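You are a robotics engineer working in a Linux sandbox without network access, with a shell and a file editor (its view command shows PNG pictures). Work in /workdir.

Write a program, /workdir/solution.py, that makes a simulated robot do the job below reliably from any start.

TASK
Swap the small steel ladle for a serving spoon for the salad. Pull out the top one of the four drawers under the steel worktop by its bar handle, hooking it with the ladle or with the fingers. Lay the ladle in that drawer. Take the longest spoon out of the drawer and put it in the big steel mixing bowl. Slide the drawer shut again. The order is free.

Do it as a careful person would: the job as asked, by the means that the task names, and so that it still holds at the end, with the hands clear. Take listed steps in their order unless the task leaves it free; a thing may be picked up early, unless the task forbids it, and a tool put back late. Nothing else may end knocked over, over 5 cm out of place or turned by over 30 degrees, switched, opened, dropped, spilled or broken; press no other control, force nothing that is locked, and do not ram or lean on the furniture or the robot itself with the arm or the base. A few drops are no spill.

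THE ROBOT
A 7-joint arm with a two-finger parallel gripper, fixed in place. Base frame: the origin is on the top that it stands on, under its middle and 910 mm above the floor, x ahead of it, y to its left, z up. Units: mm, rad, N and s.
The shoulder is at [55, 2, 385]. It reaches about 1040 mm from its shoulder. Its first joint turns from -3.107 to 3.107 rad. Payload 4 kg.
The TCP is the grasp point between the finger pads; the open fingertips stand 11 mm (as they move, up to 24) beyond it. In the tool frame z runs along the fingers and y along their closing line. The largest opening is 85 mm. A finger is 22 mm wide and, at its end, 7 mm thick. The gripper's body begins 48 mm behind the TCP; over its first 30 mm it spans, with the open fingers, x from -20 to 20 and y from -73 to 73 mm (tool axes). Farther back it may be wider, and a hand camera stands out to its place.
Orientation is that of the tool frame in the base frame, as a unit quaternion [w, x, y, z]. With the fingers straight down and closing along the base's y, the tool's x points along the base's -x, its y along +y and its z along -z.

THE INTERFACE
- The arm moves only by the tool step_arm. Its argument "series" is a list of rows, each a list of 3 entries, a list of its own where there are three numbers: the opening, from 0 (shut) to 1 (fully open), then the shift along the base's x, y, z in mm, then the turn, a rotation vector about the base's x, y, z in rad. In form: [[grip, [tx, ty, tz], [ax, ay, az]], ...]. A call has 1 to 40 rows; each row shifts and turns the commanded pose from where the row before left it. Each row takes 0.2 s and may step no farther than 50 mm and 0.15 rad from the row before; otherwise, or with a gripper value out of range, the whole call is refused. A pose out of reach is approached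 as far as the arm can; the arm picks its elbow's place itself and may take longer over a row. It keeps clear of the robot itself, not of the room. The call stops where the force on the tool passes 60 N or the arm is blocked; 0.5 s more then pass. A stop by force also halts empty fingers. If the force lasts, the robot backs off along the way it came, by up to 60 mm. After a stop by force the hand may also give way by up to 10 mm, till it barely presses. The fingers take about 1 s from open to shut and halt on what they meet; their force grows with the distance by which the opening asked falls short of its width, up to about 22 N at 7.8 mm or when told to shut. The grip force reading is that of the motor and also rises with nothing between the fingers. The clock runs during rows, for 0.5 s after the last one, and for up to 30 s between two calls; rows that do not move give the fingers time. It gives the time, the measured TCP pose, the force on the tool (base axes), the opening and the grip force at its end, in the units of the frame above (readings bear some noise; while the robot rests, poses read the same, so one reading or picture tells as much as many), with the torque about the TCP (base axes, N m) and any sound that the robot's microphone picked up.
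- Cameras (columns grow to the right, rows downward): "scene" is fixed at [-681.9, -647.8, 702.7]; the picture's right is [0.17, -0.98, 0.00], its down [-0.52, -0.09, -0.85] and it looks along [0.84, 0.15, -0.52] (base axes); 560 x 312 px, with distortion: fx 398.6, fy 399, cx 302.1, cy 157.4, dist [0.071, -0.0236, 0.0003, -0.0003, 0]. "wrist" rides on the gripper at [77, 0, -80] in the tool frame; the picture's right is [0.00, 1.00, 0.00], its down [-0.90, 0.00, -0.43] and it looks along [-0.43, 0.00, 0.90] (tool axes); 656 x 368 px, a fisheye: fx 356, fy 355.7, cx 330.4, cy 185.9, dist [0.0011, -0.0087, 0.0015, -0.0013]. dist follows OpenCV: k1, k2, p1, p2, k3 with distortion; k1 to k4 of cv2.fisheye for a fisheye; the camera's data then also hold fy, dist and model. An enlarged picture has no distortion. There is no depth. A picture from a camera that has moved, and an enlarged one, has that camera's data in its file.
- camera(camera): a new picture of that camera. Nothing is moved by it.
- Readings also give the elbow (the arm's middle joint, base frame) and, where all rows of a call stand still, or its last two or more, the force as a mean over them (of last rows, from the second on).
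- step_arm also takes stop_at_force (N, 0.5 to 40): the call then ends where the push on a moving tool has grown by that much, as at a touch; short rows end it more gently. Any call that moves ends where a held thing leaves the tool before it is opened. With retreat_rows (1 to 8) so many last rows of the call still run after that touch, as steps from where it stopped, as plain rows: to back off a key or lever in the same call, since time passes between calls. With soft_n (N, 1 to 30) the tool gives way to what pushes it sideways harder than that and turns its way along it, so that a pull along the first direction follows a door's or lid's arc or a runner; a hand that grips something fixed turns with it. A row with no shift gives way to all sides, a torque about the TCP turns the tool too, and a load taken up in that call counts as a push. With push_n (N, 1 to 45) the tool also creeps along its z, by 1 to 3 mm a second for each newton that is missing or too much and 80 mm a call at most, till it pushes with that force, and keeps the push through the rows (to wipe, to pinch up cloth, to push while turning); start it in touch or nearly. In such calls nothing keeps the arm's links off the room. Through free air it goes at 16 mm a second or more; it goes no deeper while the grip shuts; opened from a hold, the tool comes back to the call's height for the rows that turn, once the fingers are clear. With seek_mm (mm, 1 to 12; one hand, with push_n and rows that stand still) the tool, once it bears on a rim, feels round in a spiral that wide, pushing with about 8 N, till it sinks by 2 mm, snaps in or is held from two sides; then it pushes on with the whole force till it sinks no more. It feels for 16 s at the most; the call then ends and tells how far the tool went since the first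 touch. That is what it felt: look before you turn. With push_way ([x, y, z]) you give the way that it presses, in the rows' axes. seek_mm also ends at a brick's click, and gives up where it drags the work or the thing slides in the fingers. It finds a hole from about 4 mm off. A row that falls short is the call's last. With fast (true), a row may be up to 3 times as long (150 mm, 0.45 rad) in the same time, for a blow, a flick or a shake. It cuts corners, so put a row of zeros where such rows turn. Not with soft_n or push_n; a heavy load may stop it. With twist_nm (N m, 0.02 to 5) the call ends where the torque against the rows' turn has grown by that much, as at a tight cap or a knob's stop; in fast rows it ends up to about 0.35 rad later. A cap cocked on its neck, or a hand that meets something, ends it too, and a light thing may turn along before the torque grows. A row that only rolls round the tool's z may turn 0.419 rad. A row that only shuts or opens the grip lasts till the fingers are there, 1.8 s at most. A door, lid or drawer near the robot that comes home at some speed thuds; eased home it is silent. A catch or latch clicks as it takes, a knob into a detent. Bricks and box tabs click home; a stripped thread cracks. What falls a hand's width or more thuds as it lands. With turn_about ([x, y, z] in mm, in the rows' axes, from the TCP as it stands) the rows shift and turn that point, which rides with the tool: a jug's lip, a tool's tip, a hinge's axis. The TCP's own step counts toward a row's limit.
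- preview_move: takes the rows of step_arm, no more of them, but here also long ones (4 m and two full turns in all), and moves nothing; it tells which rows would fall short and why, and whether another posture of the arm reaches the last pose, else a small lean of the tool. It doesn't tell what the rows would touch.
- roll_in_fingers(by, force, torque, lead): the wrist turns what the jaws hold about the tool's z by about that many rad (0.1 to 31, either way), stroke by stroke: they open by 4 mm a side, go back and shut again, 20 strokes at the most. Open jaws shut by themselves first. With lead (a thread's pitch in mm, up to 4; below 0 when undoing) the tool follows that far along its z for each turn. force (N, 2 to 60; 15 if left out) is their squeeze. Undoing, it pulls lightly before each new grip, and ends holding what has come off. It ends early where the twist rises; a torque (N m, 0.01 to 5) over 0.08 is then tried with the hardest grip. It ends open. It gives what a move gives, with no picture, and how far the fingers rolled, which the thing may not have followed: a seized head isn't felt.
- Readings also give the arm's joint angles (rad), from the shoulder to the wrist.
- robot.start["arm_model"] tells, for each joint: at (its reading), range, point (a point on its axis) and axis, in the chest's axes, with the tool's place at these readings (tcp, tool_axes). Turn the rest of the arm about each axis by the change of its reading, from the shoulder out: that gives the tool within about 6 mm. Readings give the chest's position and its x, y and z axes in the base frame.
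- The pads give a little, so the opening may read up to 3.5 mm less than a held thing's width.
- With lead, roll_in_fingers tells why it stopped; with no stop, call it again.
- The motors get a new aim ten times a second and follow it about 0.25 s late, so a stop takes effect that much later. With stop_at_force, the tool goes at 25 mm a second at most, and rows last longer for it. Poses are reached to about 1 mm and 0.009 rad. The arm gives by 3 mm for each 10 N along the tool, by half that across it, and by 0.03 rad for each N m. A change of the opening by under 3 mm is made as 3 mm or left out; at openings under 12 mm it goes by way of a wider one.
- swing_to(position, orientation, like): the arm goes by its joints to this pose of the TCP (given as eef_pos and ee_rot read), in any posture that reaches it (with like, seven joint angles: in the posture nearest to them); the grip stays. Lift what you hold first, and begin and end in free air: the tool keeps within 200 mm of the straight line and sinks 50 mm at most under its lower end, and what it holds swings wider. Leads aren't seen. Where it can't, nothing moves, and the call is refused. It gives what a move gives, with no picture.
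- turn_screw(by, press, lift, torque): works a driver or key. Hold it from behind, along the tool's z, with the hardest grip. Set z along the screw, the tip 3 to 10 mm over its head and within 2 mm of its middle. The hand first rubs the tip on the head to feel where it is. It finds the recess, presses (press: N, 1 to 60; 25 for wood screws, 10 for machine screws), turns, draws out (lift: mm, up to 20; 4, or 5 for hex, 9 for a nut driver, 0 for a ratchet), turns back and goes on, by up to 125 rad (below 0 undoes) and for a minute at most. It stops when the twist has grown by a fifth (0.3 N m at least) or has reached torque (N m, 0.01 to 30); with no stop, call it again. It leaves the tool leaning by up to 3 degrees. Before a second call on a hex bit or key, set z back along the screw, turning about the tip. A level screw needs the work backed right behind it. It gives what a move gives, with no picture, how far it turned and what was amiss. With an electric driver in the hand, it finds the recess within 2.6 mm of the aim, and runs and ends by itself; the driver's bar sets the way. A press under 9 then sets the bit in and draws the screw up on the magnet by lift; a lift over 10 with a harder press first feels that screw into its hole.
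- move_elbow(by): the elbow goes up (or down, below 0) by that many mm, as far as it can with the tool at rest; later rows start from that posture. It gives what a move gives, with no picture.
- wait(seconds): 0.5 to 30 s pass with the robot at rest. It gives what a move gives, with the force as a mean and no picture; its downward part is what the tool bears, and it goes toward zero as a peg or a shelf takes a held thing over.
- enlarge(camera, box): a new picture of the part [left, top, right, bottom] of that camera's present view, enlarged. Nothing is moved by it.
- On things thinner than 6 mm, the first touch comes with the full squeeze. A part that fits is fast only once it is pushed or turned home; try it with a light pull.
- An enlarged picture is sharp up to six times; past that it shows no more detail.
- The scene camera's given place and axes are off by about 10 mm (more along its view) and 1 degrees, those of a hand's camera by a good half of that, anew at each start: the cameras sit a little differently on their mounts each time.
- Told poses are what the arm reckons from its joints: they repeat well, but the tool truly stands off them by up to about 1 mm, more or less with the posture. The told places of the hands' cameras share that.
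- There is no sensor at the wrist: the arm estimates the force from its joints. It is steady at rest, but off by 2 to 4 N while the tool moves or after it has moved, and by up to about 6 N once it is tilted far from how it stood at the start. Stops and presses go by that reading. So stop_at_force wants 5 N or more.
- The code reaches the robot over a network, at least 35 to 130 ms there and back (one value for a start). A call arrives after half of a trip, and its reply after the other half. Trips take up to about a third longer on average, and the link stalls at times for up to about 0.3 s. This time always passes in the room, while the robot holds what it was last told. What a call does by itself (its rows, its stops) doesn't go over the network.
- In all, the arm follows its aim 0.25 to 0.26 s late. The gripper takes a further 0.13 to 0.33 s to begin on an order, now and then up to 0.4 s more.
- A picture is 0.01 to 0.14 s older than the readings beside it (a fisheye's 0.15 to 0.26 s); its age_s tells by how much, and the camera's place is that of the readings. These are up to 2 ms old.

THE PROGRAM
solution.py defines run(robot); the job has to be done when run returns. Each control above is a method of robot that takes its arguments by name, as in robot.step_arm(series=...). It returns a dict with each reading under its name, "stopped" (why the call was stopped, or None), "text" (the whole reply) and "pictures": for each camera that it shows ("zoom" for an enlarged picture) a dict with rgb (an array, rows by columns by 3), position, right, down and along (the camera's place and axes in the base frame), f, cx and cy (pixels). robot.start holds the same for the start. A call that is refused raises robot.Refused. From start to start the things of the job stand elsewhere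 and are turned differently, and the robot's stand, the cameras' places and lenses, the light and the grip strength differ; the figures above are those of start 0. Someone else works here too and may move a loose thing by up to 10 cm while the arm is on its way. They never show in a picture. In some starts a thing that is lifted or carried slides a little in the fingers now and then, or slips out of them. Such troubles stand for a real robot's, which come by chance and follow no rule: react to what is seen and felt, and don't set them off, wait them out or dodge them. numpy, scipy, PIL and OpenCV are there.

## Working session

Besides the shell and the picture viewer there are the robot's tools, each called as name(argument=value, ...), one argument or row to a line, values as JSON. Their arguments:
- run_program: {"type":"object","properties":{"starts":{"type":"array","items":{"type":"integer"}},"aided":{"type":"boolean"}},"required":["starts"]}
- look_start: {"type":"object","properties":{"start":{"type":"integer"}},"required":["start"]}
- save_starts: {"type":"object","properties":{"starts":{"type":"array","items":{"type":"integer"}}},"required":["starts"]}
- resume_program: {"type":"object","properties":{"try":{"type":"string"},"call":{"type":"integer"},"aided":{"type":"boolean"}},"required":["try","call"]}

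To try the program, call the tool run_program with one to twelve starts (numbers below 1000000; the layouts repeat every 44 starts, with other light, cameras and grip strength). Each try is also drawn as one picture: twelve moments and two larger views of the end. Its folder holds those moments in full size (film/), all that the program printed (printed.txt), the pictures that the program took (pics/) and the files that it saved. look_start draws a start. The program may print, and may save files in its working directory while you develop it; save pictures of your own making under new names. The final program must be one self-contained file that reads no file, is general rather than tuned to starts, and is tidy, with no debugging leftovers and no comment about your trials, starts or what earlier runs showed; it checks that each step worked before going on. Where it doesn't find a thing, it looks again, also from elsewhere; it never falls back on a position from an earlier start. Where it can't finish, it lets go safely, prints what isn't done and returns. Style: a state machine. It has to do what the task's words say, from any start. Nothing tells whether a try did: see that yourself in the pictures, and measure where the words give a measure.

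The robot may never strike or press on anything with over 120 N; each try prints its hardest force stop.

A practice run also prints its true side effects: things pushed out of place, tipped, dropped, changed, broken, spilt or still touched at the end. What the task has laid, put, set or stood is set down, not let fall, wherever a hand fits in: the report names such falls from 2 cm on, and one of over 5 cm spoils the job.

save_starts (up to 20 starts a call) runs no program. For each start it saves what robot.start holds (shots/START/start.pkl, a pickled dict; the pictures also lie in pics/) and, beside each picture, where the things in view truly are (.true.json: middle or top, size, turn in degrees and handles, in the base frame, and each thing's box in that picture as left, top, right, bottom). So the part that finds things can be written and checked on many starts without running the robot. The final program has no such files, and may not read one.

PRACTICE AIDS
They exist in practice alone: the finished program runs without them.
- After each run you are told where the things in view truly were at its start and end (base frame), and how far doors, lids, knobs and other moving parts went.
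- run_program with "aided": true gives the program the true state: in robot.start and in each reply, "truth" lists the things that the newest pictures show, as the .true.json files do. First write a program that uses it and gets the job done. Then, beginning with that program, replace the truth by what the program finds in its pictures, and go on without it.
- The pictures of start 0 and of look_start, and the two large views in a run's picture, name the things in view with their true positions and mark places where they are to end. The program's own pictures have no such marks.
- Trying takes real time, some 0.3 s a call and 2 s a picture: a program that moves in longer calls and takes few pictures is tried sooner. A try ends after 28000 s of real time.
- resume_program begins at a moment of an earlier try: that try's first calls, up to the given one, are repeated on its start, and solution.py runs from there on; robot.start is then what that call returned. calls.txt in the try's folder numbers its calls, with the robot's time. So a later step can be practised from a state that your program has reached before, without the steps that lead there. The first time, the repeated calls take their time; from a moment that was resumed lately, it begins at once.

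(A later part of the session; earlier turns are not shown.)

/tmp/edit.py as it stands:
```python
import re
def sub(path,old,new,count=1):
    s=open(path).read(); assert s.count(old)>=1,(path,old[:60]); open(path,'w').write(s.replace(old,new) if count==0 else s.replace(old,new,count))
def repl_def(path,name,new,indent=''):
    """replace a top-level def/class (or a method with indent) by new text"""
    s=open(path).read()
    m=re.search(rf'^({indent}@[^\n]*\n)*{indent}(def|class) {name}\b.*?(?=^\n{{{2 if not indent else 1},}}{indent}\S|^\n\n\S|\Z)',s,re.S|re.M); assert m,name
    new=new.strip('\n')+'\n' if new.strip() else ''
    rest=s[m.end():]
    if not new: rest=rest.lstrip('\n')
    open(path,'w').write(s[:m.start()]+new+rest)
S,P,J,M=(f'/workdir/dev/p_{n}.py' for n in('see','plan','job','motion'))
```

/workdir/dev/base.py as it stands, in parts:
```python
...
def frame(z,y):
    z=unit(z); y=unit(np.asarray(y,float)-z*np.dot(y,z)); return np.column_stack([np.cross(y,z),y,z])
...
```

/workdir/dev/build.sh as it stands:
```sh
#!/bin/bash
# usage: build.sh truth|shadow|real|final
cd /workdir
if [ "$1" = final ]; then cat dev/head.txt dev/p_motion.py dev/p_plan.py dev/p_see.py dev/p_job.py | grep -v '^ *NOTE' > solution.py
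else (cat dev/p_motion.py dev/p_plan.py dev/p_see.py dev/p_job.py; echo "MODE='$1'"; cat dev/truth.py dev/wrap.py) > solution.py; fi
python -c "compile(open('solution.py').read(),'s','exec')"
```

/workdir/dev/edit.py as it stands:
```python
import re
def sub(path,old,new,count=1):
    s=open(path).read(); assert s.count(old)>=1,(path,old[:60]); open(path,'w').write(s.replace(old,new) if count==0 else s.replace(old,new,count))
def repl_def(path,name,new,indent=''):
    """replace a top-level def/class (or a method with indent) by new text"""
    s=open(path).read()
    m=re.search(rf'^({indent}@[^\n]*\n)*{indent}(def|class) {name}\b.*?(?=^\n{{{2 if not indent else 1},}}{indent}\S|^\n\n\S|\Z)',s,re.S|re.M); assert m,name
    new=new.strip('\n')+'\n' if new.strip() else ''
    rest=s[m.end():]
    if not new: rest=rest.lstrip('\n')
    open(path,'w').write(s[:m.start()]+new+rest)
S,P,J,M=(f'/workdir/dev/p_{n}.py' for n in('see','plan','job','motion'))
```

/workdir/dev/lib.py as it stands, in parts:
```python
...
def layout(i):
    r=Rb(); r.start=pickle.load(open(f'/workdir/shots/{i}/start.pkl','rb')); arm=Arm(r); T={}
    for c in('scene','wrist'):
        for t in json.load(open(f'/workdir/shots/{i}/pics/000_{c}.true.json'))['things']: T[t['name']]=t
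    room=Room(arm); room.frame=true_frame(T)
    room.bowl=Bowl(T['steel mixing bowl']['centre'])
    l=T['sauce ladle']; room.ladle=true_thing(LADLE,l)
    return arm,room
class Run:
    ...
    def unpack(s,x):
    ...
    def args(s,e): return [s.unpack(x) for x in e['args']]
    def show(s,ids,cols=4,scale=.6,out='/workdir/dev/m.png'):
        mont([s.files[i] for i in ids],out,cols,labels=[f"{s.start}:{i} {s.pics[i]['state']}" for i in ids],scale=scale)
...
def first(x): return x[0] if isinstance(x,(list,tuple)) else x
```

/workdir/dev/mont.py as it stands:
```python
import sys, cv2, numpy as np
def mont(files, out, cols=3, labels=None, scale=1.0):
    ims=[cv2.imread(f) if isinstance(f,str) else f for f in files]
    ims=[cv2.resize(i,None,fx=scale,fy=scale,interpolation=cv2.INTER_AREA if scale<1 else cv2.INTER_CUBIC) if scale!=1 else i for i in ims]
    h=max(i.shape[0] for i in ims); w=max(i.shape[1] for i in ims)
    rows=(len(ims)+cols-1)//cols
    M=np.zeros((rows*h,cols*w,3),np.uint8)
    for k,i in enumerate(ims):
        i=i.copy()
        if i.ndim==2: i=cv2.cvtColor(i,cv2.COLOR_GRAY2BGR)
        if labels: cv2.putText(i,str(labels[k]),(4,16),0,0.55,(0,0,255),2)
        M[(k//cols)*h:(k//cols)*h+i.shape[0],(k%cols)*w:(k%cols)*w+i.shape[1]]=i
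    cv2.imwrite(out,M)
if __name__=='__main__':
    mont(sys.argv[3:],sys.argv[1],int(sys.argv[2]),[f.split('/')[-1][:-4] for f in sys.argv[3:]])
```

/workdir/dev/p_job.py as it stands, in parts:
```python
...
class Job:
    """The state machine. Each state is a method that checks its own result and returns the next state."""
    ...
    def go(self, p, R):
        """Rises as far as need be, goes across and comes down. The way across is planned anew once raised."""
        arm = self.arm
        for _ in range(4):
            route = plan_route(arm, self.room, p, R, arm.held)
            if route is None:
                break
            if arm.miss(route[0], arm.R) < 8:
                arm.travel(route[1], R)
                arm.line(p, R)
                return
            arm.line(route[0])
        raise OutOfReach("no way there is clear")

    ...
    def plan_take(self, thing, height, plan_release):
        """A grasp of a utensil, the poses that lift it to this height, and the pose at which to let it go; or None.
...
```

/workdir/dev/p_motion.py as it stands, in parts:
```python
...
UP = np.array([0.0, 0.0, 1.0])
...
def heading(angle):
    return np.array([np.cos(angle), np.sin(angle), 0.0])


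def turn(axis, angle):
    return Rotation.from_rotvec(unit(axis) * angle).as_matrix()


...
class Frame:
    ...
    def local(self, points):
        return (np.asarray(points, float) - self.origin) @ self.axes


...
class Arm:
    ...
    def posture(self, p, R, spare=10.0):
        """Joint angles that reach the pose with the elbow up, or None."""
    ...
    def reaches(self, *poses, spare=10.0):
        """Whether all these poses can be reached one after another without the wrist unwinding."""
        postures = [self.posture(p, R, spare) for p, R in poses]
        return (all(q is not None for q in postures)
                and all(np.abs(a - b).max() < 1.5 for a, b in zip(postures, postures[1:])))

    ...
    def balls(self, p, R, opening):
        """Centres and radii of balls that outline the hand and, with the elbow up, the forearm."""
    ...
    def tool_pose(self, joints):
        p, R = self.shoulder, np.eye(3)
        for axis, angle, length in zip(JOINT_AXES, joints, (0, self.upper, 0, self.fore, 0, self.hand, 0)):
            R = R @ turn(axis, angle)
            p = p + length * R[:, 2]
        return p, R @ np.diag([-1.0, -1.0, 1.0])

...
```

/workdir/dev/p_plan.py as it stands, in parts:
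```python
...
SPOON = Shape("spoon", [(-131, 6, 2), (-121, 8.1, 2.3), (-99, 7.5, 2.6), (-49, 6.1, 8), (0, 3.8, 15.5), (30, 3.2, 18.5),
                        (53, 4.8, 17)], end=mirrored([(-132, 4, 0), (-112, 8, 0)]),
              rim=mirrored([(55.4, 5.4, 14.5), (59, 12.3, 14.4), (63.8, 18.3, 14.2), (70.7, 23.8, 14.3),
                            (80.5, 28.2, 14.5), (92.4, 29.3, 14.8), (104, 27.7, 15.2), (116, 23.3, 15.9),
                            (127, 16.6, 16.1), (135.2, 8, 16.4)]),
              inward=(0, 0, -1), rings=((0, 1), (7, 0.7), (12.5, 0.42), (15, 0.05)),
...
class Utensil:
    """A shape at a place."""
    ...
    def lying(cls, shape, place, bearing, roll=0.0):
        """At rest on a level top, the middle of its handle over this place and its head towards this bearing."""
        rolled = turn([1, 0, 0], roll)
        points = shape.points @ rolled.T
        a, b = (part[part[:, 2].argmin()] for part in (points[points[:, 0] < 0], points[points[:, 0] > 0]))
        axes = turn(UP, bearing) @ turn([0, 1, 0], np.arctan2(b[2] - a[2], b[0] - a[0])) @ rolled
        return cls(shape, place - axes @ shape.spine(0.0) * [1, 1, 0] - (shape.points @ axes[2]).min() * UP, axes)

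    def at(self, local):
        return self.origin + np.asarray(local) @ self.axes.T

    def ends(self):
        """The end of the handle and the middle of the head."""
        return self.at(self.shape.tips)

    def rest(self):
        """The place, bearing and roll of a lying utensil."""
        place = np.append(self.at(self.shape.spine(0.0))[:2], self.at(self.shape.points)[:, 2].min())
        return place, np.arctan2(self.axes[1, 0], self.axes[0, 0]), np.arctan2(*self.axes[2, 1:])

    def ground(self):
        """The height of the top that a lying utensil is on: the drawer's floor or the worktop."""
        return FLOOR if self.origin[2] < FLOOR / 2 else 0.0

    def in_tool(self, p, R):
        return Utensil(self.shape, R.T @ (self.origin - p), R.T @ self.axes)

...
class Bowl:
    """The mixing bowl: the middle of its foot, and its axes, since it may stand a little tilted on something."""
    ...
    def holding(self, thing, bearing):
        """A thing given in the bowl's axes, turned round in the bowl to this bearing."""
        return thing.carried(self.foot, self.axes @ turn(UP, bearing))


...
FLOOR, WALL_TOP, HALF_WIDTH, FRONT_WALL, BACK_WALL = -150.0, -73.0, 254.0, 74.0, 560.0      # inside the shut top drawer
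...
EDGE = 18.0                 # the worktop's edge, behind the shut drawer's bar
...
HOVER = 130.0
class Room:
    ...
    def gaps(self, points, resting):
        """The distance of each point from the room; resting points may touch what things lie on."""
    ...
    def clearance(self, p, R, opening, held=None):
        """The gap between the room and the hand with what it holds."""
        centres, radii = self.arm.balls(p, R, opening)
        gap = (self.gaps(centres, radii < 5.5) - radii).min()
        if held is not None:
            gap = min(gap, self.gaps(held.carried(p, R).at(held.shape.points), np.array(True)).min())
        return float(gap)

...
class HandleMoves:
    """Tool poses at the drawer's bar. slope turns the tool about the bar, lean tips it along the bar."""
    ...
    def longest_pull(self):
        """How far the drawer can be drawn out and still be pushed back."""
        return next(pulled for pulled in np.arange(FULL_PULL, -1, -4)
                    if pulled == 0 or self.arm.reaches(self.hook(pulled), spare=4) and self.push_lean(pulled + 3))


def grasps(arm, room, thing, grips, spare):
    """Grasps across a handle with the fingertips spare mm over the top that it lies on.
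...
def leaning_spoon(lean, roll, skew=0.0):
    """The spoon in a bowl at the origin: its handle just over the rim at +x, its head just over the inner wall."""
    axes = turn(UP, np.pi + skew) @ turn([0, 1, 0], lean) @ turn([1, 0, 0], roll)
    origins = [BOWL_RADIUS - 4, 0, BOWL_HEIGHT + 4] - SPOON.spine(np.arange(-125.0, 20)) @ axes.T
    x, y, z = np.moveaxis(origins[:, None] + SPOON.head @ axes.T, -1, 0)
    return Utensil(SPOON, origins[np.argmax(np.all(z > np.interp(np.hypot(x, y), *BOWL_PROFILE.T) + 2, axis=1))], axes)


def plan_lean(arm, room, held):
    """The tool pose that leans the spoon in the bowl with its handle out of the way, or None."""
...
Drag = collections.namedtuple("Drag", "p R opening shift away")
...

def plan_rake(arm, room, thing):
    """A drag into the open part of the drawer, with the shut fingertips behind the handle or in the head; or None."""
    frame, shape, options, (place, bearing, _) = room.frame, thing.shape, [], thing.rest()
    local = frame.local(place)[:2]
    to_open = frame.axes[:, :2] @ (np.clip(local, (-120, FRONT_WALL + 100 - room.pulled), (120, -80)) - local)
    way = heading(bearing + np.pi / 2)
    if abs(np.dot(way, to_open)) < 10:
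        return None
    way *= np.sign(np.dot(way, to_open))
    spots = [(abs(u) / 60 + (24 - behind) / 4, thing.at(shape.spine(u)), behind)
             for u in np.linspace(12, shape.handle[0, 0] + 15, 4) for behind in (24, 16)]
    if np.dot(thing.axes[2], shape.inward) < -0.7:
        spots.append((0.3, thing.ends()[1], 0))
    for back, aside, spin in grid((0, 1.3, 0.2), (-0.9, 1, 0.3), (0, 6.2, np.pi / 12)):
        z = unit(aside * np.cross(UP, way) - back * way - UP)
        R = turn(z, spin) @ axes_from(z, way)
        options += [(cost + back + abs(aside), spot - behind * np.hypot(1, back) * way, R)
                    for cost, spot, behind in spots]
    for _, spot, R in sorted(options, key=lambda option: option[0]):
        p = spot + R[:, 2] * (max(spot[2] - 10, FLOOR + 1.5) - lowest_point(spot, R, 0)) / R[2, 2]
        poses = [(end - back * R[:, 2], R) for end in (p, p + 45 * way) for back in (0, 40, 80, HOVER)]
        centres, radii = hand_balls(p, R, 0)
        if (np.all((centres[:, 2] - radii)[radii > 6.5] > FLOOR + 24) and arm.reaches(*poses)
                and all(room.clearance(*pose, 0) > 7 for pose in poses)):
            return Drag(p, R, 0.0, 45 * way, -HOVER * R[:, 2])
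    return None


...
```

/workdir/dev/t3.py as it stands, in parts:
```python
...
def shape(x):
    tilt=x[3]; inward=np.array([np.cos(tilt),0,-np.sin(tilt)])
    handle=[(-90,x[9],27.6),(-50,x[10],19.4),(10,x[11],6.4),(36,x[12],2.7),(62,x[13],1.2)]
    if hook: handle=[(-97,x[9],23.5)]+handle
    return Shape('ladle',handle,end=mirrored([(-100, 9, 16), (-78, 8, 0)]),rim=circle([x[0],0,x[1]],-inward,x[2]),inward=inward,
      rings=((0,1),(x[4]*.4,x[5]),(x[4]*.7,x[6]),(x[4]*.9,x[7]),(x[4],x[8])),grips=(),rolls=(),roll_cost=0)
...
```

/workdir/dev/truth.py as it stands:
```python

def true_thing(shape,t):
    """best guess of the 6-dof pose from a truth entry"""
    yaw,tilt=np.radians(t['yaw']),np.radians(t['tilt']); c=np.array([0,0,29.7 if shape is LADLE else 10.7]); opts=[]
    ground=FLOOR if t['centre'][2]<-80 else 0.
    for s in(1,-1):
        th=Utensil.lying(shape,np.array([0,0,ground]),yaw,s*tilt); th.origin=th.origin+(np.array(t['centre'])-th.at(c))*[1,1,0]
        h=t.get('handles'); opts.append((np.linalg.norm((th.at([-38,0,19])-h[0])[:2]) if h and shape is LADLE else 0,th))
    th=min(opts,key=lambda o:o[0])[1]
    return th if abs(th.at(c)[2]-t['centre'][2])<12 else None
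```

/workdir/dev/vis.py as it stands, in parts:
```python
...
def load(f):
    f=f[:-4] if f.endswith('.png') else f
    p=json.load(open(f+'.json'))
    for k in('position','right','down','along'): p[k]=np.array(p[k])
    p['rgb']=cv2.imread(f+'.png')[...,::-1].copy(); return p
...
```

```bash
cd /workdir; export OMP_NUM_THREADS=1; cat > /tmp/a.py <<'E'
exec(open('/workdir/dev/lib.py').read()); exec(open('/workdir/dev/p_job.py').read())
R=Run('033_start460')
e=R.finds[13]; A=R.args(e); room=A[2]; arm=R.arm; th=first(R.unpack(e['got'])); F=room.frame
print(F.local(th.rest()[0]).round(),room.pulled,F.local(room.bowl.foot).round(),F.local(arm.shoulder).round())
R.show([13,14,15,16],cols=4,scale=1.)
def where(p,Rr,op):
    c,r=arm.balls(p,Rr,op); g=room.gaps(c,r<5.5)-r; k=g.argmin(); return g[k].round(1),((c[k]-p)@Rr).round().tolist()
n=0
for p,Rr in itertools.islice(grasps(arm,room,th,[(u,.4*abs(u-12)) for u in SPOON.grips],1.5),100):
    held=th.in_tool(p,Rr); n+=1
    if n%6!=1: continue
    u=(-held.origin@held.axes)[0]
    best=(-99,None)
    for lean,roll,bearing in itertools.product((0.67,0.78),(0,.17,-.17,.35,-.35),np.arange(0,6.28,.35)):
        goal=room.bowl.holding(leaning_spoon(lean,roll),bearing); q,Q=held.tool_pose(goal)
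        if arm.posture(q,Q,4) is None: continue
        w=min([where(q-b*Q[:,2],Q,30) for b in(0,50,110)])
        if w[0]>best[0]: best=(w[0],w[1],lean,roll)
    print(n,round(u),(Rr[:,2]@th.axes).round(2),(Rr[:,0]@th.axes).round(1),best)
print(n)
E
timeout 500 python /tmp/a.py
```

```text
[ 179.  -12. -150.] 402.3517614093504 [-132.  158.    1.] [-589.  169.  385.]
1 29 [-0.07  0.36 -0.93] [ 1.   0.  -0.1] (np.float64(2.9), [89.0, 10.0, -110.0], 0.78, -0.35)
7 31 [-0.21  0.42 -0.88] [ 1.   0.1 -0.2] (np.float64(-4.4), [65.0, -0.0, -175.0], 0.78, -0.35)
13 29 [-0.07  0.55 -0.83] [ 1.   0.  -0.1] (np.float64(-1.7), [89.0, 10.0, -110.0], 0.78, -0.35)
19 31 [-0.21  0.54 -0.82] [ 1.   0.1 -0.2] (np.float64(-6.8), [65.0, 0.0, -130.0], 0.67, 0)
25 29 [-0.07  0.66 -0.75] [ 1.  0. -0.] (np.float64(-5.2), [89.0, -10.0, -88.0], 0.67, -0.35)
31 34 [-0.34  0.62 -0.71] [ 0.9  0.2 -0.3] (np.float64(-9.5), [65.0, -0.0, -96.0], 0.78, -0.35)
32
```

View /workdir/dev/m.png

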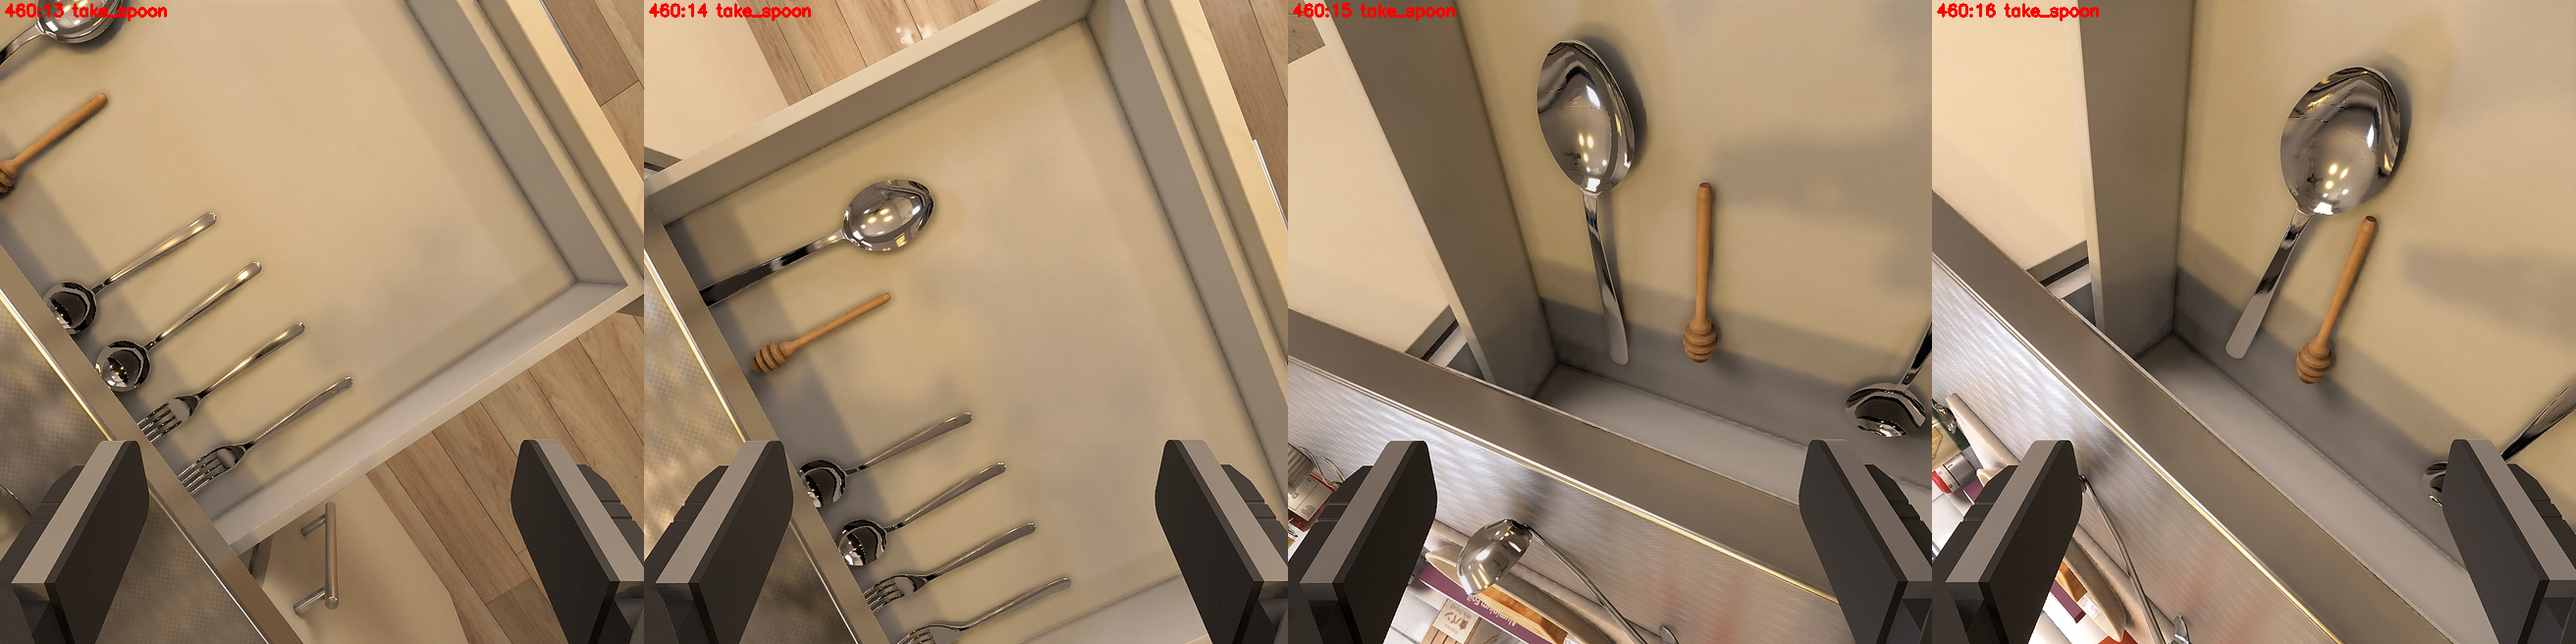

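```bash
cd /workdir; export OMP_NUM_THREADS=1; cp dev/p_plan.py dev/p_plan_v6.py; cp dev/p_job.py dev/p_job_v6.py; cat > /tmp/e.py <<'E'
exec(open('/workdir/dev/edit.py').read())
sub(P,'''def plan_rake(arm, room, thing):''','''def plan_draw(arm, room, thing):
    """A drag lengthwise out from under the worktop, with the handle between the fingers; or None."""
    way = heading(thing.rest()[1])
    outward = -np.dot(way, room.frame.y)
    if abs(outward) < 0.7 or room.frame.local(thing.ends())[:, 1].max() < EDGE:
        return None
    shift = 70 * np.sign(outward) * way + 2 * UP
    for p, R in itertools.islice(grasps(arm, room, thing, [(u, abs(u - 12) / 4) for u in thing.shape.grips], 3.5), 40):
        poses = [(p + shift - back * R[:, 2], R) for back in (0, 40, 80, HOVER)]
        if arm.reaches((p, R), *poses) and all(room.clearance(*pose, 28, thing.in_tool(p, R)) > 4 for pose in poses[:1]):
            return Drag(p, R, 28.0, shift, -HOVER * R[:, 2])
    return None


def plan_rake(arm, room, thing):''')
sub(P,'''        if arm.reaches((p, R), *poses) and all(room.clearance(*pose, 28, thing.in_tool(p, R)) > 4 for pose in poses[:1]):
''','''        if (arm.reaches((p, R), *poses) and room.clearance(*poses[0], 12, thing.in_tool(p, R)) > 4
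                and all(room.clearance(*pose, 28) > 4 for pose in poses)):
''')
sub(J,'''        arm = self.arm
        drag = (plan_rake if thing.ground() == FLOOR else plan_fetch)(arm, self.room, thing)
        if drag is None:''','''        arm, planners = self.arm, (plan_draw, plan_rake) if thing.ground() == FLOOR else (plan_fetch,)
        drag = next(filter(None, (planner(arm, self.room, thing) for planner in planners)), None)
        if drag is None:''')
E
python /tmp/e.py
cat > dev/mcs.py <<'E'
"""mcs.py part n: is there a plan for the spoon, with noise, at each layout's real poses?"""
exec(open('/workdir/dev/lib.py').read()); exec(open('/workdir/dev/p_job.py').read())
part,n=int(sys.argv[1]),int(sys.argv[2]); only=eval(sys.argv[3]) if len(sys.argv)>3 else range(44)
f='/workdir/dev/spoons.pkl'
if not os.path.exists(f):
    D=collections.defaultdict(list)
    for d in sorted(glob.glob('/workdir/runs/*/finds.pkl')):
        try:
            R=Run(os.path.basename(os.path.dirname(d)))
            e=next(e for e in R.finds if e['name']=='find_lying' and e['state']=='take_spoon' and first(R.unpack(e['true'])) is not None)
            th=first(R.unpack(e['true'])); room=R.args(e)[2]; pl,b,_=th.rest(); q=R.F.local(pl)
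            D[R.start%44].append((q[0],q[1]+e['T']['top drawer']['now'],np.degrees(b-np.arctan2(R.F.x[1],R.F.x[0]))%360,e['T']['top drawer']['now']))
        except Exception as x: pass
    pickle.dump(dict(D),open(f,'wb'))
    for i in sorted(D): print(i,np.round(D[i]).astype(int).tolist())
    sys.exit()
D=pickle.load(open(f,'rb'))
for i in [j for j in only if j in D][part::2]:
    arm,room=layout(i); F=room.frame; rng=np.random.default_rng(i); B=room.bowl; full=HandleMoves(arm,room).longest_pull(); out=[]
    job=Job.__new__(Job); job.arm,job.room,job.fumbles,job.pictures=arm,room,collections.Counter(),[]
    t=time.time()
    for k in range(n):
        X,Y,yaw,pull=D[i][-1-k%len(D[i])]; room.pulled=min(full,pull)+rng.uniform(-8,2); room.bowl=Bowl(B.foot[:2]+rng.normal(size=2)*3)
        th=Utensil.lying(SPOON,F.at(X+rng.normal()*4,Y-room.pulled+rng.normal()*7,FLOOR),np.arctan2(F.x[1],F.x[0])+np.radians(yaw+rng.normal()*2))
        log=''
        for _ in range(5):
            plan=job.plan_take(th,170,lambda _,held:plan_lean(arm,room,held))
            if plan is not None: break
            e=plan_draw(arm,room,th)
            if e: log+='d'; th=Utensil(SPOON,th.origin+e.shift*[1,1,0],th.axes); continue
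            e=plan_rake(arm,room,th)
            if not e: break
            log+='r'; kk=np.linalg.norm(th.ends()-e[0],axis=1).argmax(); piv=th.ends()[kk]*[1,1,0]; a=(e[0]-piv)[:2]; b=a+e[3][:2]*.73; ang=np.arctan2(b[1],b[0])-np.arctan2(a[1],a[0])
            th=Utensil(th.shape,piv+turn(UP,ang)@(th.origin-piv),turn(UP,ang)@th.axes)
        if plan is None: out.append(log+'FAIL')
        else:
            z=plan[1][:,2]@th.axes; out.append(log+f"{int(((plan[0]+12*plan[1][:,2]-th.origin)@th.axes)[0])}/{int(np.degrees(np.arcsin(abs(z[1]))))}")
    print(i,out,round((time.time()-t)/n),flush=True)
E
timeout 550 python dev/mcs.py 0 1
```

```text
0 [[-100, 101, 172, 399], [-100, 100, 172, 399], [-100, 101, 172, 396]]
1 [[-34, 498, 190, 448], [-34, 498, 190, 467], [-33, 497, 190, 465], [-34, 499, 190, 467], [-34, 498, 190, 467]]
2 [[45, 162, 193, 447], [45, 162, 193, 468]]
3 [[-63, 263, 172, 403], [-63, 262, 172, 401], [-63, 263, 172, 402]]
4 [[46, 294, 90, 358], [46, 293, 90, 359]]
5 [[-14, 463, 19, 419], [-14, 464, 19, 418], [-13, 460, 19, 416], [-14, 464, 19, 415], [-14, 463, 19, 416], [-14, 464, 19, 414], [-14, 464, 19, 417], [-13, 459, 19, 418]]
6 [[102, 221, 90, 451], [102, 221, 90, 456]]
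7 [[46, 355, 90, 465]]
8 [[133, 221, 90, 415], [133, 221, 90, 418]]
9 [[166, 221, 90, 379], [166, 221, 90, 380]]
10 [[125, 129, 340, 450], [125, 130, 340, 455], [125, 129, 340, 454]]
11 [[206, 218, 282, 454], [206, 218, 282, 452], [206, 218, 282, 452]]
12 [[160, 221, 90, 469], [160, 221, 90, 466]]
13 [[122, 221, 90, 455], [122, 221, 90, 453]]
14 [[-17, 418, 198, 468], [-17, 418, 198, 464]]
15 [[128, 212, 90, 465], [128, 212, 90, 465]]
16 [[46, 297, 90, 432], [45, 298, 90, 433]]
17 [[47, 292, 90, 468], [47, 292, 90, 467], [46, 292, 90, 468]]
18 [[46, 289, 90, 362]]
19 [[11, 221, 90, 453], [11, 221, 90, 453], [11, 221, 90, 454]]
20 [[179, 386, 268, 405], [179, 386, 268, 406], [179, 386, 268, 404]]
21 [[84, 410, 339, 467], [84, 409, 339, 468], [83, 409, 339, 465]]
22 [[135, 222, 90, 394], [135, 222, 90, 394]]
23 [[165, 221, 90, 382], [165, 222, 90, 379]]
24 [[-24, 395, 9, 402], [-24, 396, 9, 399]]
25 [[46, 300, 90, 455]]
26 [[86, 221, 90, 453], [86, 221, 90, 456], [118, 202, 51, 456]]
27 [[46, 280, 90, 399], [47, 280, 90, 398]]
28 [[98, 221, 90, 447], [98, 222, 90, 453]]
29 [[218, 378, 263, 454], [218, 378, 263, 457], [218, 378, 263, 456], [218, 378, 263, 456]]
30 [[216, 293, 100, 448], [216, 293, 100, 467], [216, 293, 100, 465]]
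31 [[15, 221, 90, 468], [15, 221, 90, 467], [16, 221, 90, 467]]
32 [[85, 220, 90, 356], [85, 221, 90, 358], [85, 220, 90, 362], [85, 220, 90, 359]]
33 [[94, 206, 195, 467], [93, 206, 195, 466], [93, 206, 195, 466]]
34 [[91, 222, 90, 401]]
35 [[207, 340, 253, 462], [207, 340, 253, 463]]
36 [[89, 221, 90, 452]]
38 [[116, 221, 90, 378]]
39 [[194, 203, 86, 466]]
40 [[138, 221, 90, 455], [138, 221, 90, 454]]
41 [[116, 222, 90, 465]]
42 [[9, 247, 356, 466]]
43 [[46, 383, 90, 450]]
```

```bash
cd /workdir; export OMP_NUM_THREADS=1; (timeout 560 python dev/mcs.py 0 6 > /tmp/m0.txt 2>&1 &); timeout 560 python dev/mcs.py 1 6 > /tmp/m1.txt 2>&1; sleep 5; cat /tmp/m0.txt /tmp/m1.txt | sort -n
```

```text
0 ['27/44', '28/43', '11/43', '28/43', '27/44', '28/35'] 3
1 ['r28/39', 'r28/35', 'r28/39', 'rr12/31', 'r28/43', 'r28/39'] 18
2 ['12/0', '12/0', '11/0', '11/0', '11/0', '11/0'] 0
3 ['12/0', '12/0', '12/0', '12/0', '12/0', '12/0'] 0
4 ['11/7', '12/8', '11/7', '12/8', '12/8', '12/8'] 1
5 ['rr-32/0', 'rr-32/0', 'rr-32/0', 'rr-32/0', 'rr-31/0', 'rr-8/0'] 21
6 ['11/11', '11/11', '11/11', '11/11', '11/7', '11/11'] 0
7 ['12/0', '12/0', '12/0', '12/0', '12/0', '12/0'] 0
8 ['12/23', '12/27', '12/23', '12/23', '12/23', '12/23'] 1
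9 ['12/19', '12/23', '12/19', '12/23', '12/19', '12/19'] 1
10 ['-28/0', '-28/0', '-7/0', '-28/4', '-7/0', '-28/0'] 1
11 ['-28/8', '12/8', '-28/7', '-28/3', '-28/3', '-28/8'] 1
12 ['12/0', '12/0', '12/0', '12/0', '12/0', '12/0'] 0
13 ['12/11', '12/15', '12/15', '12/11', '12/15', '12/11'] 0
14 ['12/11', '12/16', '12/11', '12/11', '12/11', '12/11'] 1
15 ['12/0', '12/0', '12/0', '12/0', '12/0', '12/0'] 0
16 ['12/0', '12/0', '12/0', '12/0', '12/0', '12/0'] 0
17 ['12/0', '12/0', '12/0', '12/0', '12/0', '12/0'] 0
18 ['12/7', '11/7', '12/8', '12/8', '11/7', '12/8'] 1
19 ['12/0', '12/0', '12/0', '12/0', '12/0', '12/0'] 0
20 ['d11/24', '28/24', 'd11/24', '28/23', '28/20', 'd11/23'] 33
21 ['12/0', '12/3', '12/7', '12/0', '12/0', '12/3'] 1
22 ['12/27', '12/27', '11/32', '12/27', '27/32', '28/31'] 0
23 ['12/19', '12/23', '11/23', '12/23', '12/19', '12/23'] 1
24 ['12/35', '-8/24', '12/35', '12/35', '11/28', '-8/23'] 1
25 ['12/0', '12/0', '12/0', '12/0', '12/0', '12/0'] 0
26 ['11/19', '11/11', '11/11', '11/19', '11/7', '11/11'] 0
27 ['11/0', '11/0', '11/0', '11/0', '11/0', '11/0'] 0
28 ['11/7', '11/11', '11/11', '11/7', '11/7', '11/7'] 0
29 ['27/27', '12/27', '11/27', '11/28', '28/31', '27/27'] 2
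30 ['28/16', '28/23', '28/19', '12/16', '11/24', '11/20'] 1
31 ['12/0', '12/0', '12/0', '12/0', '12/0', '12/0'] 0
32 ['12/19', '12/15', '12/19', '12/15', '12/19', '12/15'] 0
33 ['12/0', '12/0', '12/0', '12/0', '12/0', '12/0'] 0
34 ['11/11', '11/7', '11/11', '11/11', '11/11', '11/11'] 0
35 ['27/7', '11/7', '27/3', '11/7', '27/3', '28/16'] 0
36 ['11/7', '11/7', '11/7', '12/11', '11/7', '11/7'] 0
38 ['11/7', '11/7', '11/11', '11/11', '11/7', '11/7'] 0
39 ['12/4', '12/8', '12/3', '12/3', '12/3', '12/4'] 0
40 ['12/19', '12/15', '12/15', '12/15', '12/19', '12/15'] 0
41 ['12/15', '12/15', '12/15', '12/15', '12/15', '12/11'] 0
42 ['12/0', '12/0', '12/0', '12/0', '12/0', '12/0'] 0
43 ['12/0', '12/0', '12/0', '12/0', '12/0', '12/0'] 1
```

```bash
cd /workdir; dev/build.sh shadow; cat dev/wrap.py | head -70
```

```text
# ---- dev wrapper
import json as _json, pickle as _pickle, time as _time, sys as _sys
class W: T={}; npic=0; job=None; finds=[]; pics=[]; state=''; log=None; fake=False
def _truth_frame():
    d=W.T['top drawer']; a=np.array(d['axis']); a=heading(np.round(np.arctan2(a[1],a[0])/np.radians(5))*np.radians(5)); return Frame(np.array(d['handles'][0])-a*d['now'],-a)
def _lying(shape,z):
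    t=W.T.get({'spoon':'serving spoon','ladle':'sauce ladle'}[shape.name])
    th=t and true_thing(shape,t)
    return th if th and abs(th.rest()[0][2]-z)<5 else None
class TrueMap:
    def __init__(s,pictures,room):
        s.x0,s.y0=-260,-460; g=np.zeros((250,260),np.uint8); F=room.frame
        cv2.rectangle(g,(3,int((74-room.pulled-s.y0)/2)),(257,int((18-s.y0)/2)),1,-1)
        for t in W.T.values():
            if 'size' in t and 'centre' in t and -160<t['centre'][2]<-100:
                a=heading(np.radians(t['yaw'])); b=np.cross(UP,a); c=np.array(t['centre'])
                P=F.local([c+a*i*t['size'][0]/2+b*j*t['size'][1]/2 for i,j in((1,1),(1,-1),(-1,-1),(-1,1))])[:,:2]
                cv2.fillPoly(g,[np.round((P-[s.x0,s.y0])/2).astype(np.int32)],0)
        s.d=cv2.distanceTransform(g,cv2.DIST_L2,5)*2
    def gap(s,P):
        i=np.clip(np.round((P-[s.x0,s.y0])/2).astype(int),0,[259,249]); return s.d[i[...,1],i[...,0]]
def _edge(pictures):
    F=_truth_frame(); return Frame(F.at(F.local([0,0,0])[0],0,0),F.y)
def _inbowl(pictures,room):
    t=W.T.get('serving spoon')
    if t is None or t['centre'][2]<20 or np.hypot(*(np.array(t['centre'])-room.bowl.top)[:2])>125: return None
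    way=heading(np.radians(t['yaw'])); lean=np.radians(t['tilt']); A=axes_from(UP*np.cos(lean)+way*np.sin(lean),way)
    return Utensil(SPOON,np.array(t['centre'])-10*A[:,2],A)
def _q(t): return t,float(t is not None)
TRUE=dict(find_edge=_edge,
  find_drawers=lambda picture,frame: frame.local(_truth_frame().at(0,0,-113))[0],
  fit_edge=lambda pictures,frame: _truth_frame(),
  find_pull=lambda pictures,frame: W.job.room.pulled if W.fake else W.T['top drawer']['now'],
  find_bowl=lambda pictures,room,near=False: Bowl(W.T['steel mixing bowl']['centre']),
  find_lying=lambda shape,pictures,room,z,expected=None: _q(expected if W.fake and expected else _lying(shape,z)),
  find_in_bowl=lambda pictures,room: room.spoon_in_bowl if W.fake else _inbowl(pictures,room),
  bowl_shows=lambda picture,room: bool(np.linalg.norm(np.array(W.T['steel mixing bowl']['centre'][:2])-(room.bowl.top+room.bowl.foot)[:2]/2)<10),
  FloorMap=TrueMap)
def _differ(a,b):
    if a is None or b is None: return 0. if a is b else 999.
    if isinstance(a,tuple): return _differ(a[0] if a[1]>(LIKELY if b[0] else SURE) else None,b[0])
    if isinstance(a,Frame): return max(abs(np.dot(a.at(x,0,0)-b.origin,b.y)) for x in(-700,0,700))
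    if isinstance(a,Utensil): return float(np.linalg.norm(np.subtract(a.ends(),b.ends()),axis=1).max())
    if hasattr(a,'gap'): return 0.
    if isinstance(a,Bowl): return float(np.linalg.norm((a.top+a.foot-b.top-b.foot)[:2])/2)
    if isinstance(b,bool): return float(bool(a)!=b)
    return float(np.linalg.norm(np.subtract(a,b)))
def _pack(x):
    if isinstance(x,Picture): return ('pic',x.data['index'])
    if isinstance(x,(list,tuple)): return ('list',[_pack(y) for y in x])
    if isinstance(x,Room): return ('room',{k:_pack(v) for k,v in vars(x).items() if k!='arm'})
    if isinstance(x,Frame): return ('frame',x.origin,x.y)
    if isinstance(x,Bowl): return ('bowl',x.foot,Rotation.from_matrix(x.axes).as_rotvec()[:2])
    if isinstance(x,Shape): return ('shape',x.name)
    if isinstance(x,Utensil): return ('thing',x.shape.name,x.origin,x.axes)
    if hasattr(x,'gap'): return ('val',None)
    return ('val',x)
LIMIT=dict(find_edge=12,find_drawers=6,fit_edge=5,find_pull=6,find_bowl=6,find_lying=10,find_in_bowl=30,FloorMap=1,bowl_shows=.5)
def _wrap(name):
    real=globals().get(name)
    def f(*a,**k):
        e=dict(name=name,state=W.state,args=[_pack(x) for x in a],kw=k,mount=None if W.fake else W.job.mount.copy())
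        got=true=None; t0=_time.time()
        if MODE!='truth': got=real(*a,**k); e['got']=_pack(got)
        e['time']=_time.time()-t0; e['notes']=list(NOTES); NOTES.clear()
        if W.T:
            true=TRUE[name](*a,**k); e['true']=_pack(true); e['T']=dict(W.T)
        W.finds.append(e)
        if MODE=='truth': return true
```

run_program(
  starts=[460,504,548,477],
  aided=true,
)

```text
start 460: the program ran to its end; ended at 430 s after 193 calls; force stops 0; side effects: none; picture: runs/034_start460/film.png
truly, at the start (base frame, mm): top drawer middle [650.0, 77.0, -131.0], slid to 0.0 (shut 0.0, open 475.0); sauce ladle middle [792.0, 22.0, 30.0], turned -41.0 degrees; steel mixing bowl middle [520.0, -10.0, 63.0], turned 0.0 degrees; toaster oven door middle [301.0, 287.0, 143.0], turned to -0.0 degrees (shut 0.0, open 88.0)
truly, at the end (base frame, mm): top drawer middle [650.0, 77.0, -131.0], slid to -0.0 (shut 0.0, open 475.0); serving spoon middle [513.0, -66.0, 83.0], turned 71.0 degrees; steel mixing bowl middle [520.0, -10.0, 63.0], turned 0.0 degrees; toaster oven temperature dial middle [522.0, 273.0, 192.0], turned to 0.0 degrees (shut 0.0, open 270.0); toaster oven timer dial middle [522.0, 273.0, 94.0], turned to 0.0 degrees (shut 0.0, open 270.0); toaster oven door middle [301.0, 287.0, 143.0], turned to -0.0 degrees (shut 0.0, open 88.0)
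truly, parts that move: top drawer slides from 0 (shut) to 475 (open) mm: 0 at the start, 0 to 403.7 on the way, -0 at the end; toaster oven door turns from 0 (shut) to 88 (open) degrees: -0 at the start, -0 to -0 on the way, -0 at the end; toaster oven temperature dial turns from 0 (shut) to 270 (open) degrees: 0 at the start, 0 to 0 on the way, 0 at the end; toaster oven timer dial turns from 0 (shut) to 270 (open) degrees: 0 at the start, 0 to 0 on the way, 0 at the end; second drawer slides from 0 (shut) to 475 (open) mm: 0 at the start, 0 to 0 on the way, 0 at the end; third drawer slides from 0 (shut) to 475 (open) mm: 0 at the start, 0 to 0 on the way, 0 at the end
? take_spoon find_lying 14 122 [12.    0.49  0.31]
? take_spoon find_lying 15 999 [12.    0.4   0.35]
TAKE_SPOON: the spoon is no longer to be seen
Done.

start 504: the program ran to its end; ended at 376 s after 166 calls; force stops 0; side effects: none; picture: runs/034_start504/film.png
truly, at the start (base frame, mm): top drawer middle [650.0, 77.0, -131.0], slid to 0.0 (shut 0.0, open 475.0); sauce ladle middle [792.0, 22.0, 30.0], turned -41.0 degrees; steel mixing bowl middle [520.0, -10.0, 63.0], turned 0.0 degrees; toaster oven door middle [301.0, 287.0, 143.0], turned to -0.0 degrees (shut 0.0, open 88.0)
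truly, at the end (base frame, mm): top drawer middle [650.0, 77.0, -131.0], slid to 0.0 (shut 0.0, open 475.0); serving spoon middle [447.0, 19.0, 91.0], turned -31.0 degrees; steel mixing bowl middle [520.0, -10.0, 63.0], turned 0.0 degrees; toaster oven temperature dial middle [522.0, 273.0, 192.0], turned to 0.0 degrees (shut 0.0, open 270.0); toaster oven timer dial middle [522.0, 273.0, 94.0], turned to 0.0 degrees (shut 0.0, open 270.0); toaster oven door middle [301.0, 287.0, 143.0], turned to -0.0 degrees (shut 0.0, open 88.0)
truly, parts that move: top drawer slides from 0 (shut) to 475 (open) mm: 0 at the start, 0 to 403 on the way, 0 at the end; toaster oven door turns from 0 (shut) to 88 (open) degrees: -0 at the start, -0 to -0 on the way, -0 at the end; toaster oven temperature dial turns from 0 (shut) to 270 (open) degrees: 0 at the start, 0 to 0 on the way, 0 at the end; toaster oven timer dial turns from 0 (shut) to 270 (open) degrees: 0 at the start, 0 to 0 on the way, 0 at the end; second drawer slides from 0 (shut) to 475 (open) mm: 0 at the start, 0 to 0 on the way, 0 at the end; third drawer slides from 0 (shut) to 475 (open) mm: 0 at the start, 0 to 0 on the way, 0 at the end
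? put_spoon bowl_shows 14 1 0.29
? put_spoon find_bowl 15 none [0.35 0.74]
? withdraw find_in_bowl 25 60 0.5
Done.

start 548: the program ran to its end; ended at 417 s after 185 calls; force stops 0; side effects: none; picture: runs/034_start548/film.png
truly, at the start (base frame, mm): top drawer middle [650.0, 77.0, -131.0], slid to 0.0 (shut 0.0, open 475.0); sauce ladle middle [792.0, 22.0, 30.0], turned -41.0 degrees; steel mixing bowl middle [520.0, -10.0, 63.0], turned 0.0 degrees; toaster oven door middle [301.0, 287.0, 143.0], turned to -0.0 degrees (shut 0.0, open 88.0)
truly, at the end (base frame, mm): top drawer middle [650.0, 77.0, -131.0], slid to 0.0 (shut 0.0, open 475.0); serving spoon middle [525.0, -66.0, 83.0], turned 84.0 degrees; steel mixing bowl middle [520.0, -10.0, 63.0], turned 0.0 degrees; toaster oven temperature dial middle [522.0, 273.0, 192.0], turned to 0.0 degrees (shut 0.0, open 270.0); toaster oven timer dial middle [522.0, 273.0, 94.0], turned to 0.0 degrees (shut 0.0, open 270.0); toaster oven door middle [301.0, 287.0, 143.0], turned to -0.0 degrees (shut 0.0, open 88.0)
truly, parts that move: top drawer slides from 0 (shut) to 475 (open) mm: 0 at the start, 0 to 402.1 on the way, 0 at the end; toaster oven door turns from 0 (shut) to 88 (open) degrees: -0 at the start, -0 to -0 on the way, -0 at the end; toaster oven temperature dial turns from 0 (shut) to 270 (open) degrees: 0 at the start, 0 to 0 on the way, 0 at the end; toaster oven timer dial turns from 0 (shut) to 270 (open) degrees: 0 at the start, 0 to 0 on the way, 0 at the end; second drawer slides from 0 (shut) to 475 (open) mm: 0 at the start, 0 to 0 on the way, 0 at the end; third drawer slides from 0 (shut) to 475 (open) mm: 0 at the start, 0 to 0 on the way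, 0 at the end
? take_spoon find_lying 14 999 [12.    0.32  0.  ]
TAKE_SPOON: the spoon is no longer to be seen
Done.

start 477: the program ran to its end; ended at 377 s after 163 calls; force stops 0; side effects: none; picture: runs/034_start477/film.png
truly, at the start (base frame, mm): top drawer middle [750.0, 127.0, -131.0], slid to 0.0 (shut 0.0, open 475.0); sauce ladle middle [959.0, 45.0, 30.0], turned 150.0 degrees; steel mixing bowl middle [448.0, 31.0, 63.0], turned -79.0 degrees
truly, at the end (base frame, mm): top drawer middle [750.0, 127.0, -131.0], slid to 0.0 (shut 0.0, open 475.0); serving spoon middle [438.0, 86.0, 83.0], turned -79.0 degrees; steel mixing bowl middle [448.0, 31.0, 63.0], turned -79.0 degrees; toaster oven door middle [401.0, 337.0, 143.0], turned to -0.0 degrees (shut 0.0, open 88.0); toaster oven temperature dial middle [622.0, 323.0, 192.0], turned to 0.0 degrees (shut 0.0, open 270.0)
truly, parts that move: top drawer slides from 0 (shut) to 475 (open) mm: 0 at the start, 0 to 373 on the way, 0 at the end; toaster oven temperature dial turns from 0 (shut) to 270 (open) degrees: 0 at the start, 0 to 0 on the way, 0 at the end; toaster oven door turns from 0 (shut) to 88 (open) degrees: -0 at the start, -0 to -0 on the way, -0 at the end; toaster oven timer dial turns from 0 (shut) to 270 (open) degrees: 0 at the start, 0 to 0 on the way, 0 at the end; second drawer slides from 0 (shut) to 475 (open) mm: 0 at the start, 0 to 0 on the way, 0 at the end; third drawer slides from 0 (shut) to 475 (open) mm: 0 at the start, 0 to 0 on the way, 0 at the end; induction hob heat dial turns from 210 (shut) to 0 (open) degrees: 210 at the start, 210 to 210 on the way, 210 at the end
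Done.
```

```bash
cd /workdir; export OMP_NUM_THREADS=1; cat dev/seeit2.py; cat dev/sp.py | head -20; timeout 200 python dev/seeit2.py 034_start460:13 034_start460:14 034_start460:15 034_start548:13 034_start548:14
```

```text
"""seeit2.py run:idx ... : whole picture (masked part dimmed) with the fit"""
exec(open('/workdir/dev/lib.py').read())
ims=[]
for a in sys.argv[1:]:
    r,i=a.split(':'); R=Run('start'+r if '_' not in r else r); e=R.finds[int(i)]; R.mount=e['mount']; A=R.args(e); g,q=find_lying(*A); tr=first(R.unpack(e['true'])) if 'true' in e else None
    p=max(A[1],key=lambda p:rate_utensil(unhidden(p,A[2],A[3]),g,1.)[0]); m=unhidden(p,A[2],A[3])
    parts=match([m],functools.partial(utensil_model,g.shape,7.),g.origin,g.axes,1.)[0]
    im=p.data['rgb'][...,::-1].copy(); im[m.fields[0][...,2]<.5]//=2
    o=utensil_model(g.shape,4,*np.round(unit(p.eye-g.origin)@g.axes,1)); im=draw(p,g.at(o.points),im,k=1); 
    for u,v in zip(*p.project(g.at(o.points))): cv2.circle(im,(int(u),int(v)),1,(0,255,0),-1)
    im=cv2.resize(im,(520,520),interpolation=cv2.INTER_AREA); cv2.putText(im,f'{a} {q:.2f} {parts.round(2)}'.replace('0.','.'),(5,20),0,.55,(0,0,255),2); ims.append(im)
    print(a,round(q,2),round(g.rest()[2],2),(unit(p.eye-g.origin)@R.F.axes).round(2),tr and (round(tr.rest()[2],2),((g.ends()-tr.ends())@R.F.axes).round().tolist()))
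while len(ims)%3: ims.append(ims[0]*0)
cv2.imwrite('/workdir/dev/m.png',np.vstack([np.hstack(ims[i:i+3]) for i in range(0,len(ims),3)]))
"""sp.py run state [from to]: compact call log"""
import sys,re,glob
d=sorted(glob.glob(f'/workdir/runs/*{sys.argv[1]}'))[-1]; L=[l for l in open(d+'/spy.txt') if sys.argv[2] in l.split()[1]]
a,b=(int(x) for x in (sys.argv[3:5] or (0,9999)))
for l in L:
    if not a<=int(l.split()[0])<=b or ' wait ' in l: continue
    l=re.sub(r"'mean force: \[[^\]]*\]',? ?",'',l); l=l.replace('step_arm ','').replace("'",'').replace('.0,',',').replace('.0]',']').replace(', ',',').replace(': ','=').replace('stop_at_force','saf')
    l=re.sub(r'the force on the tool changed.*got','touch',l); l=re.sub(r'\{camera=wrist.*\} ','',l)
    if len(sys.argv)<6: l=re.sub(r' q\[[^\]]*\]','',l)
    p=l.split(' ',2); print(p[0],p[2].strip()[:230].replace(' []',''))
034_start460:13 0.58 0.05 [-0.39 -0.63  0.67] (np.float64(0.0), [[-3.0, 5.0, 0.0], [0.0, 5.0, 0.0]])
034_start460:14 0.49 -0.62 [-0.49 -0.66  0.58] (np.float64(0.24), [[59.0, 107.0, 2.0], [59.0, 107.0, 3.0]])
034_start460:15 0.4 -0.69 [-0.38 -0.74  0.56] (np.float64(0.24), [[59.0, 111.0, 2.0], [60.0, 111.0, 4.0]])
034_start548:13 0.56 -0.02 [-0.39 -0.63  0.67] (np.float64(0.0), [[-1.0, 5.0, 0.0], [2.0, 5.0, -0.0]])
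034_start548:14 0.32 0.08 [-0.45 -0.55  0.71] (np.float64(0.24), [[-54.0, -221.0, -1.0], [54.0, 219.0, -0.0]])
```

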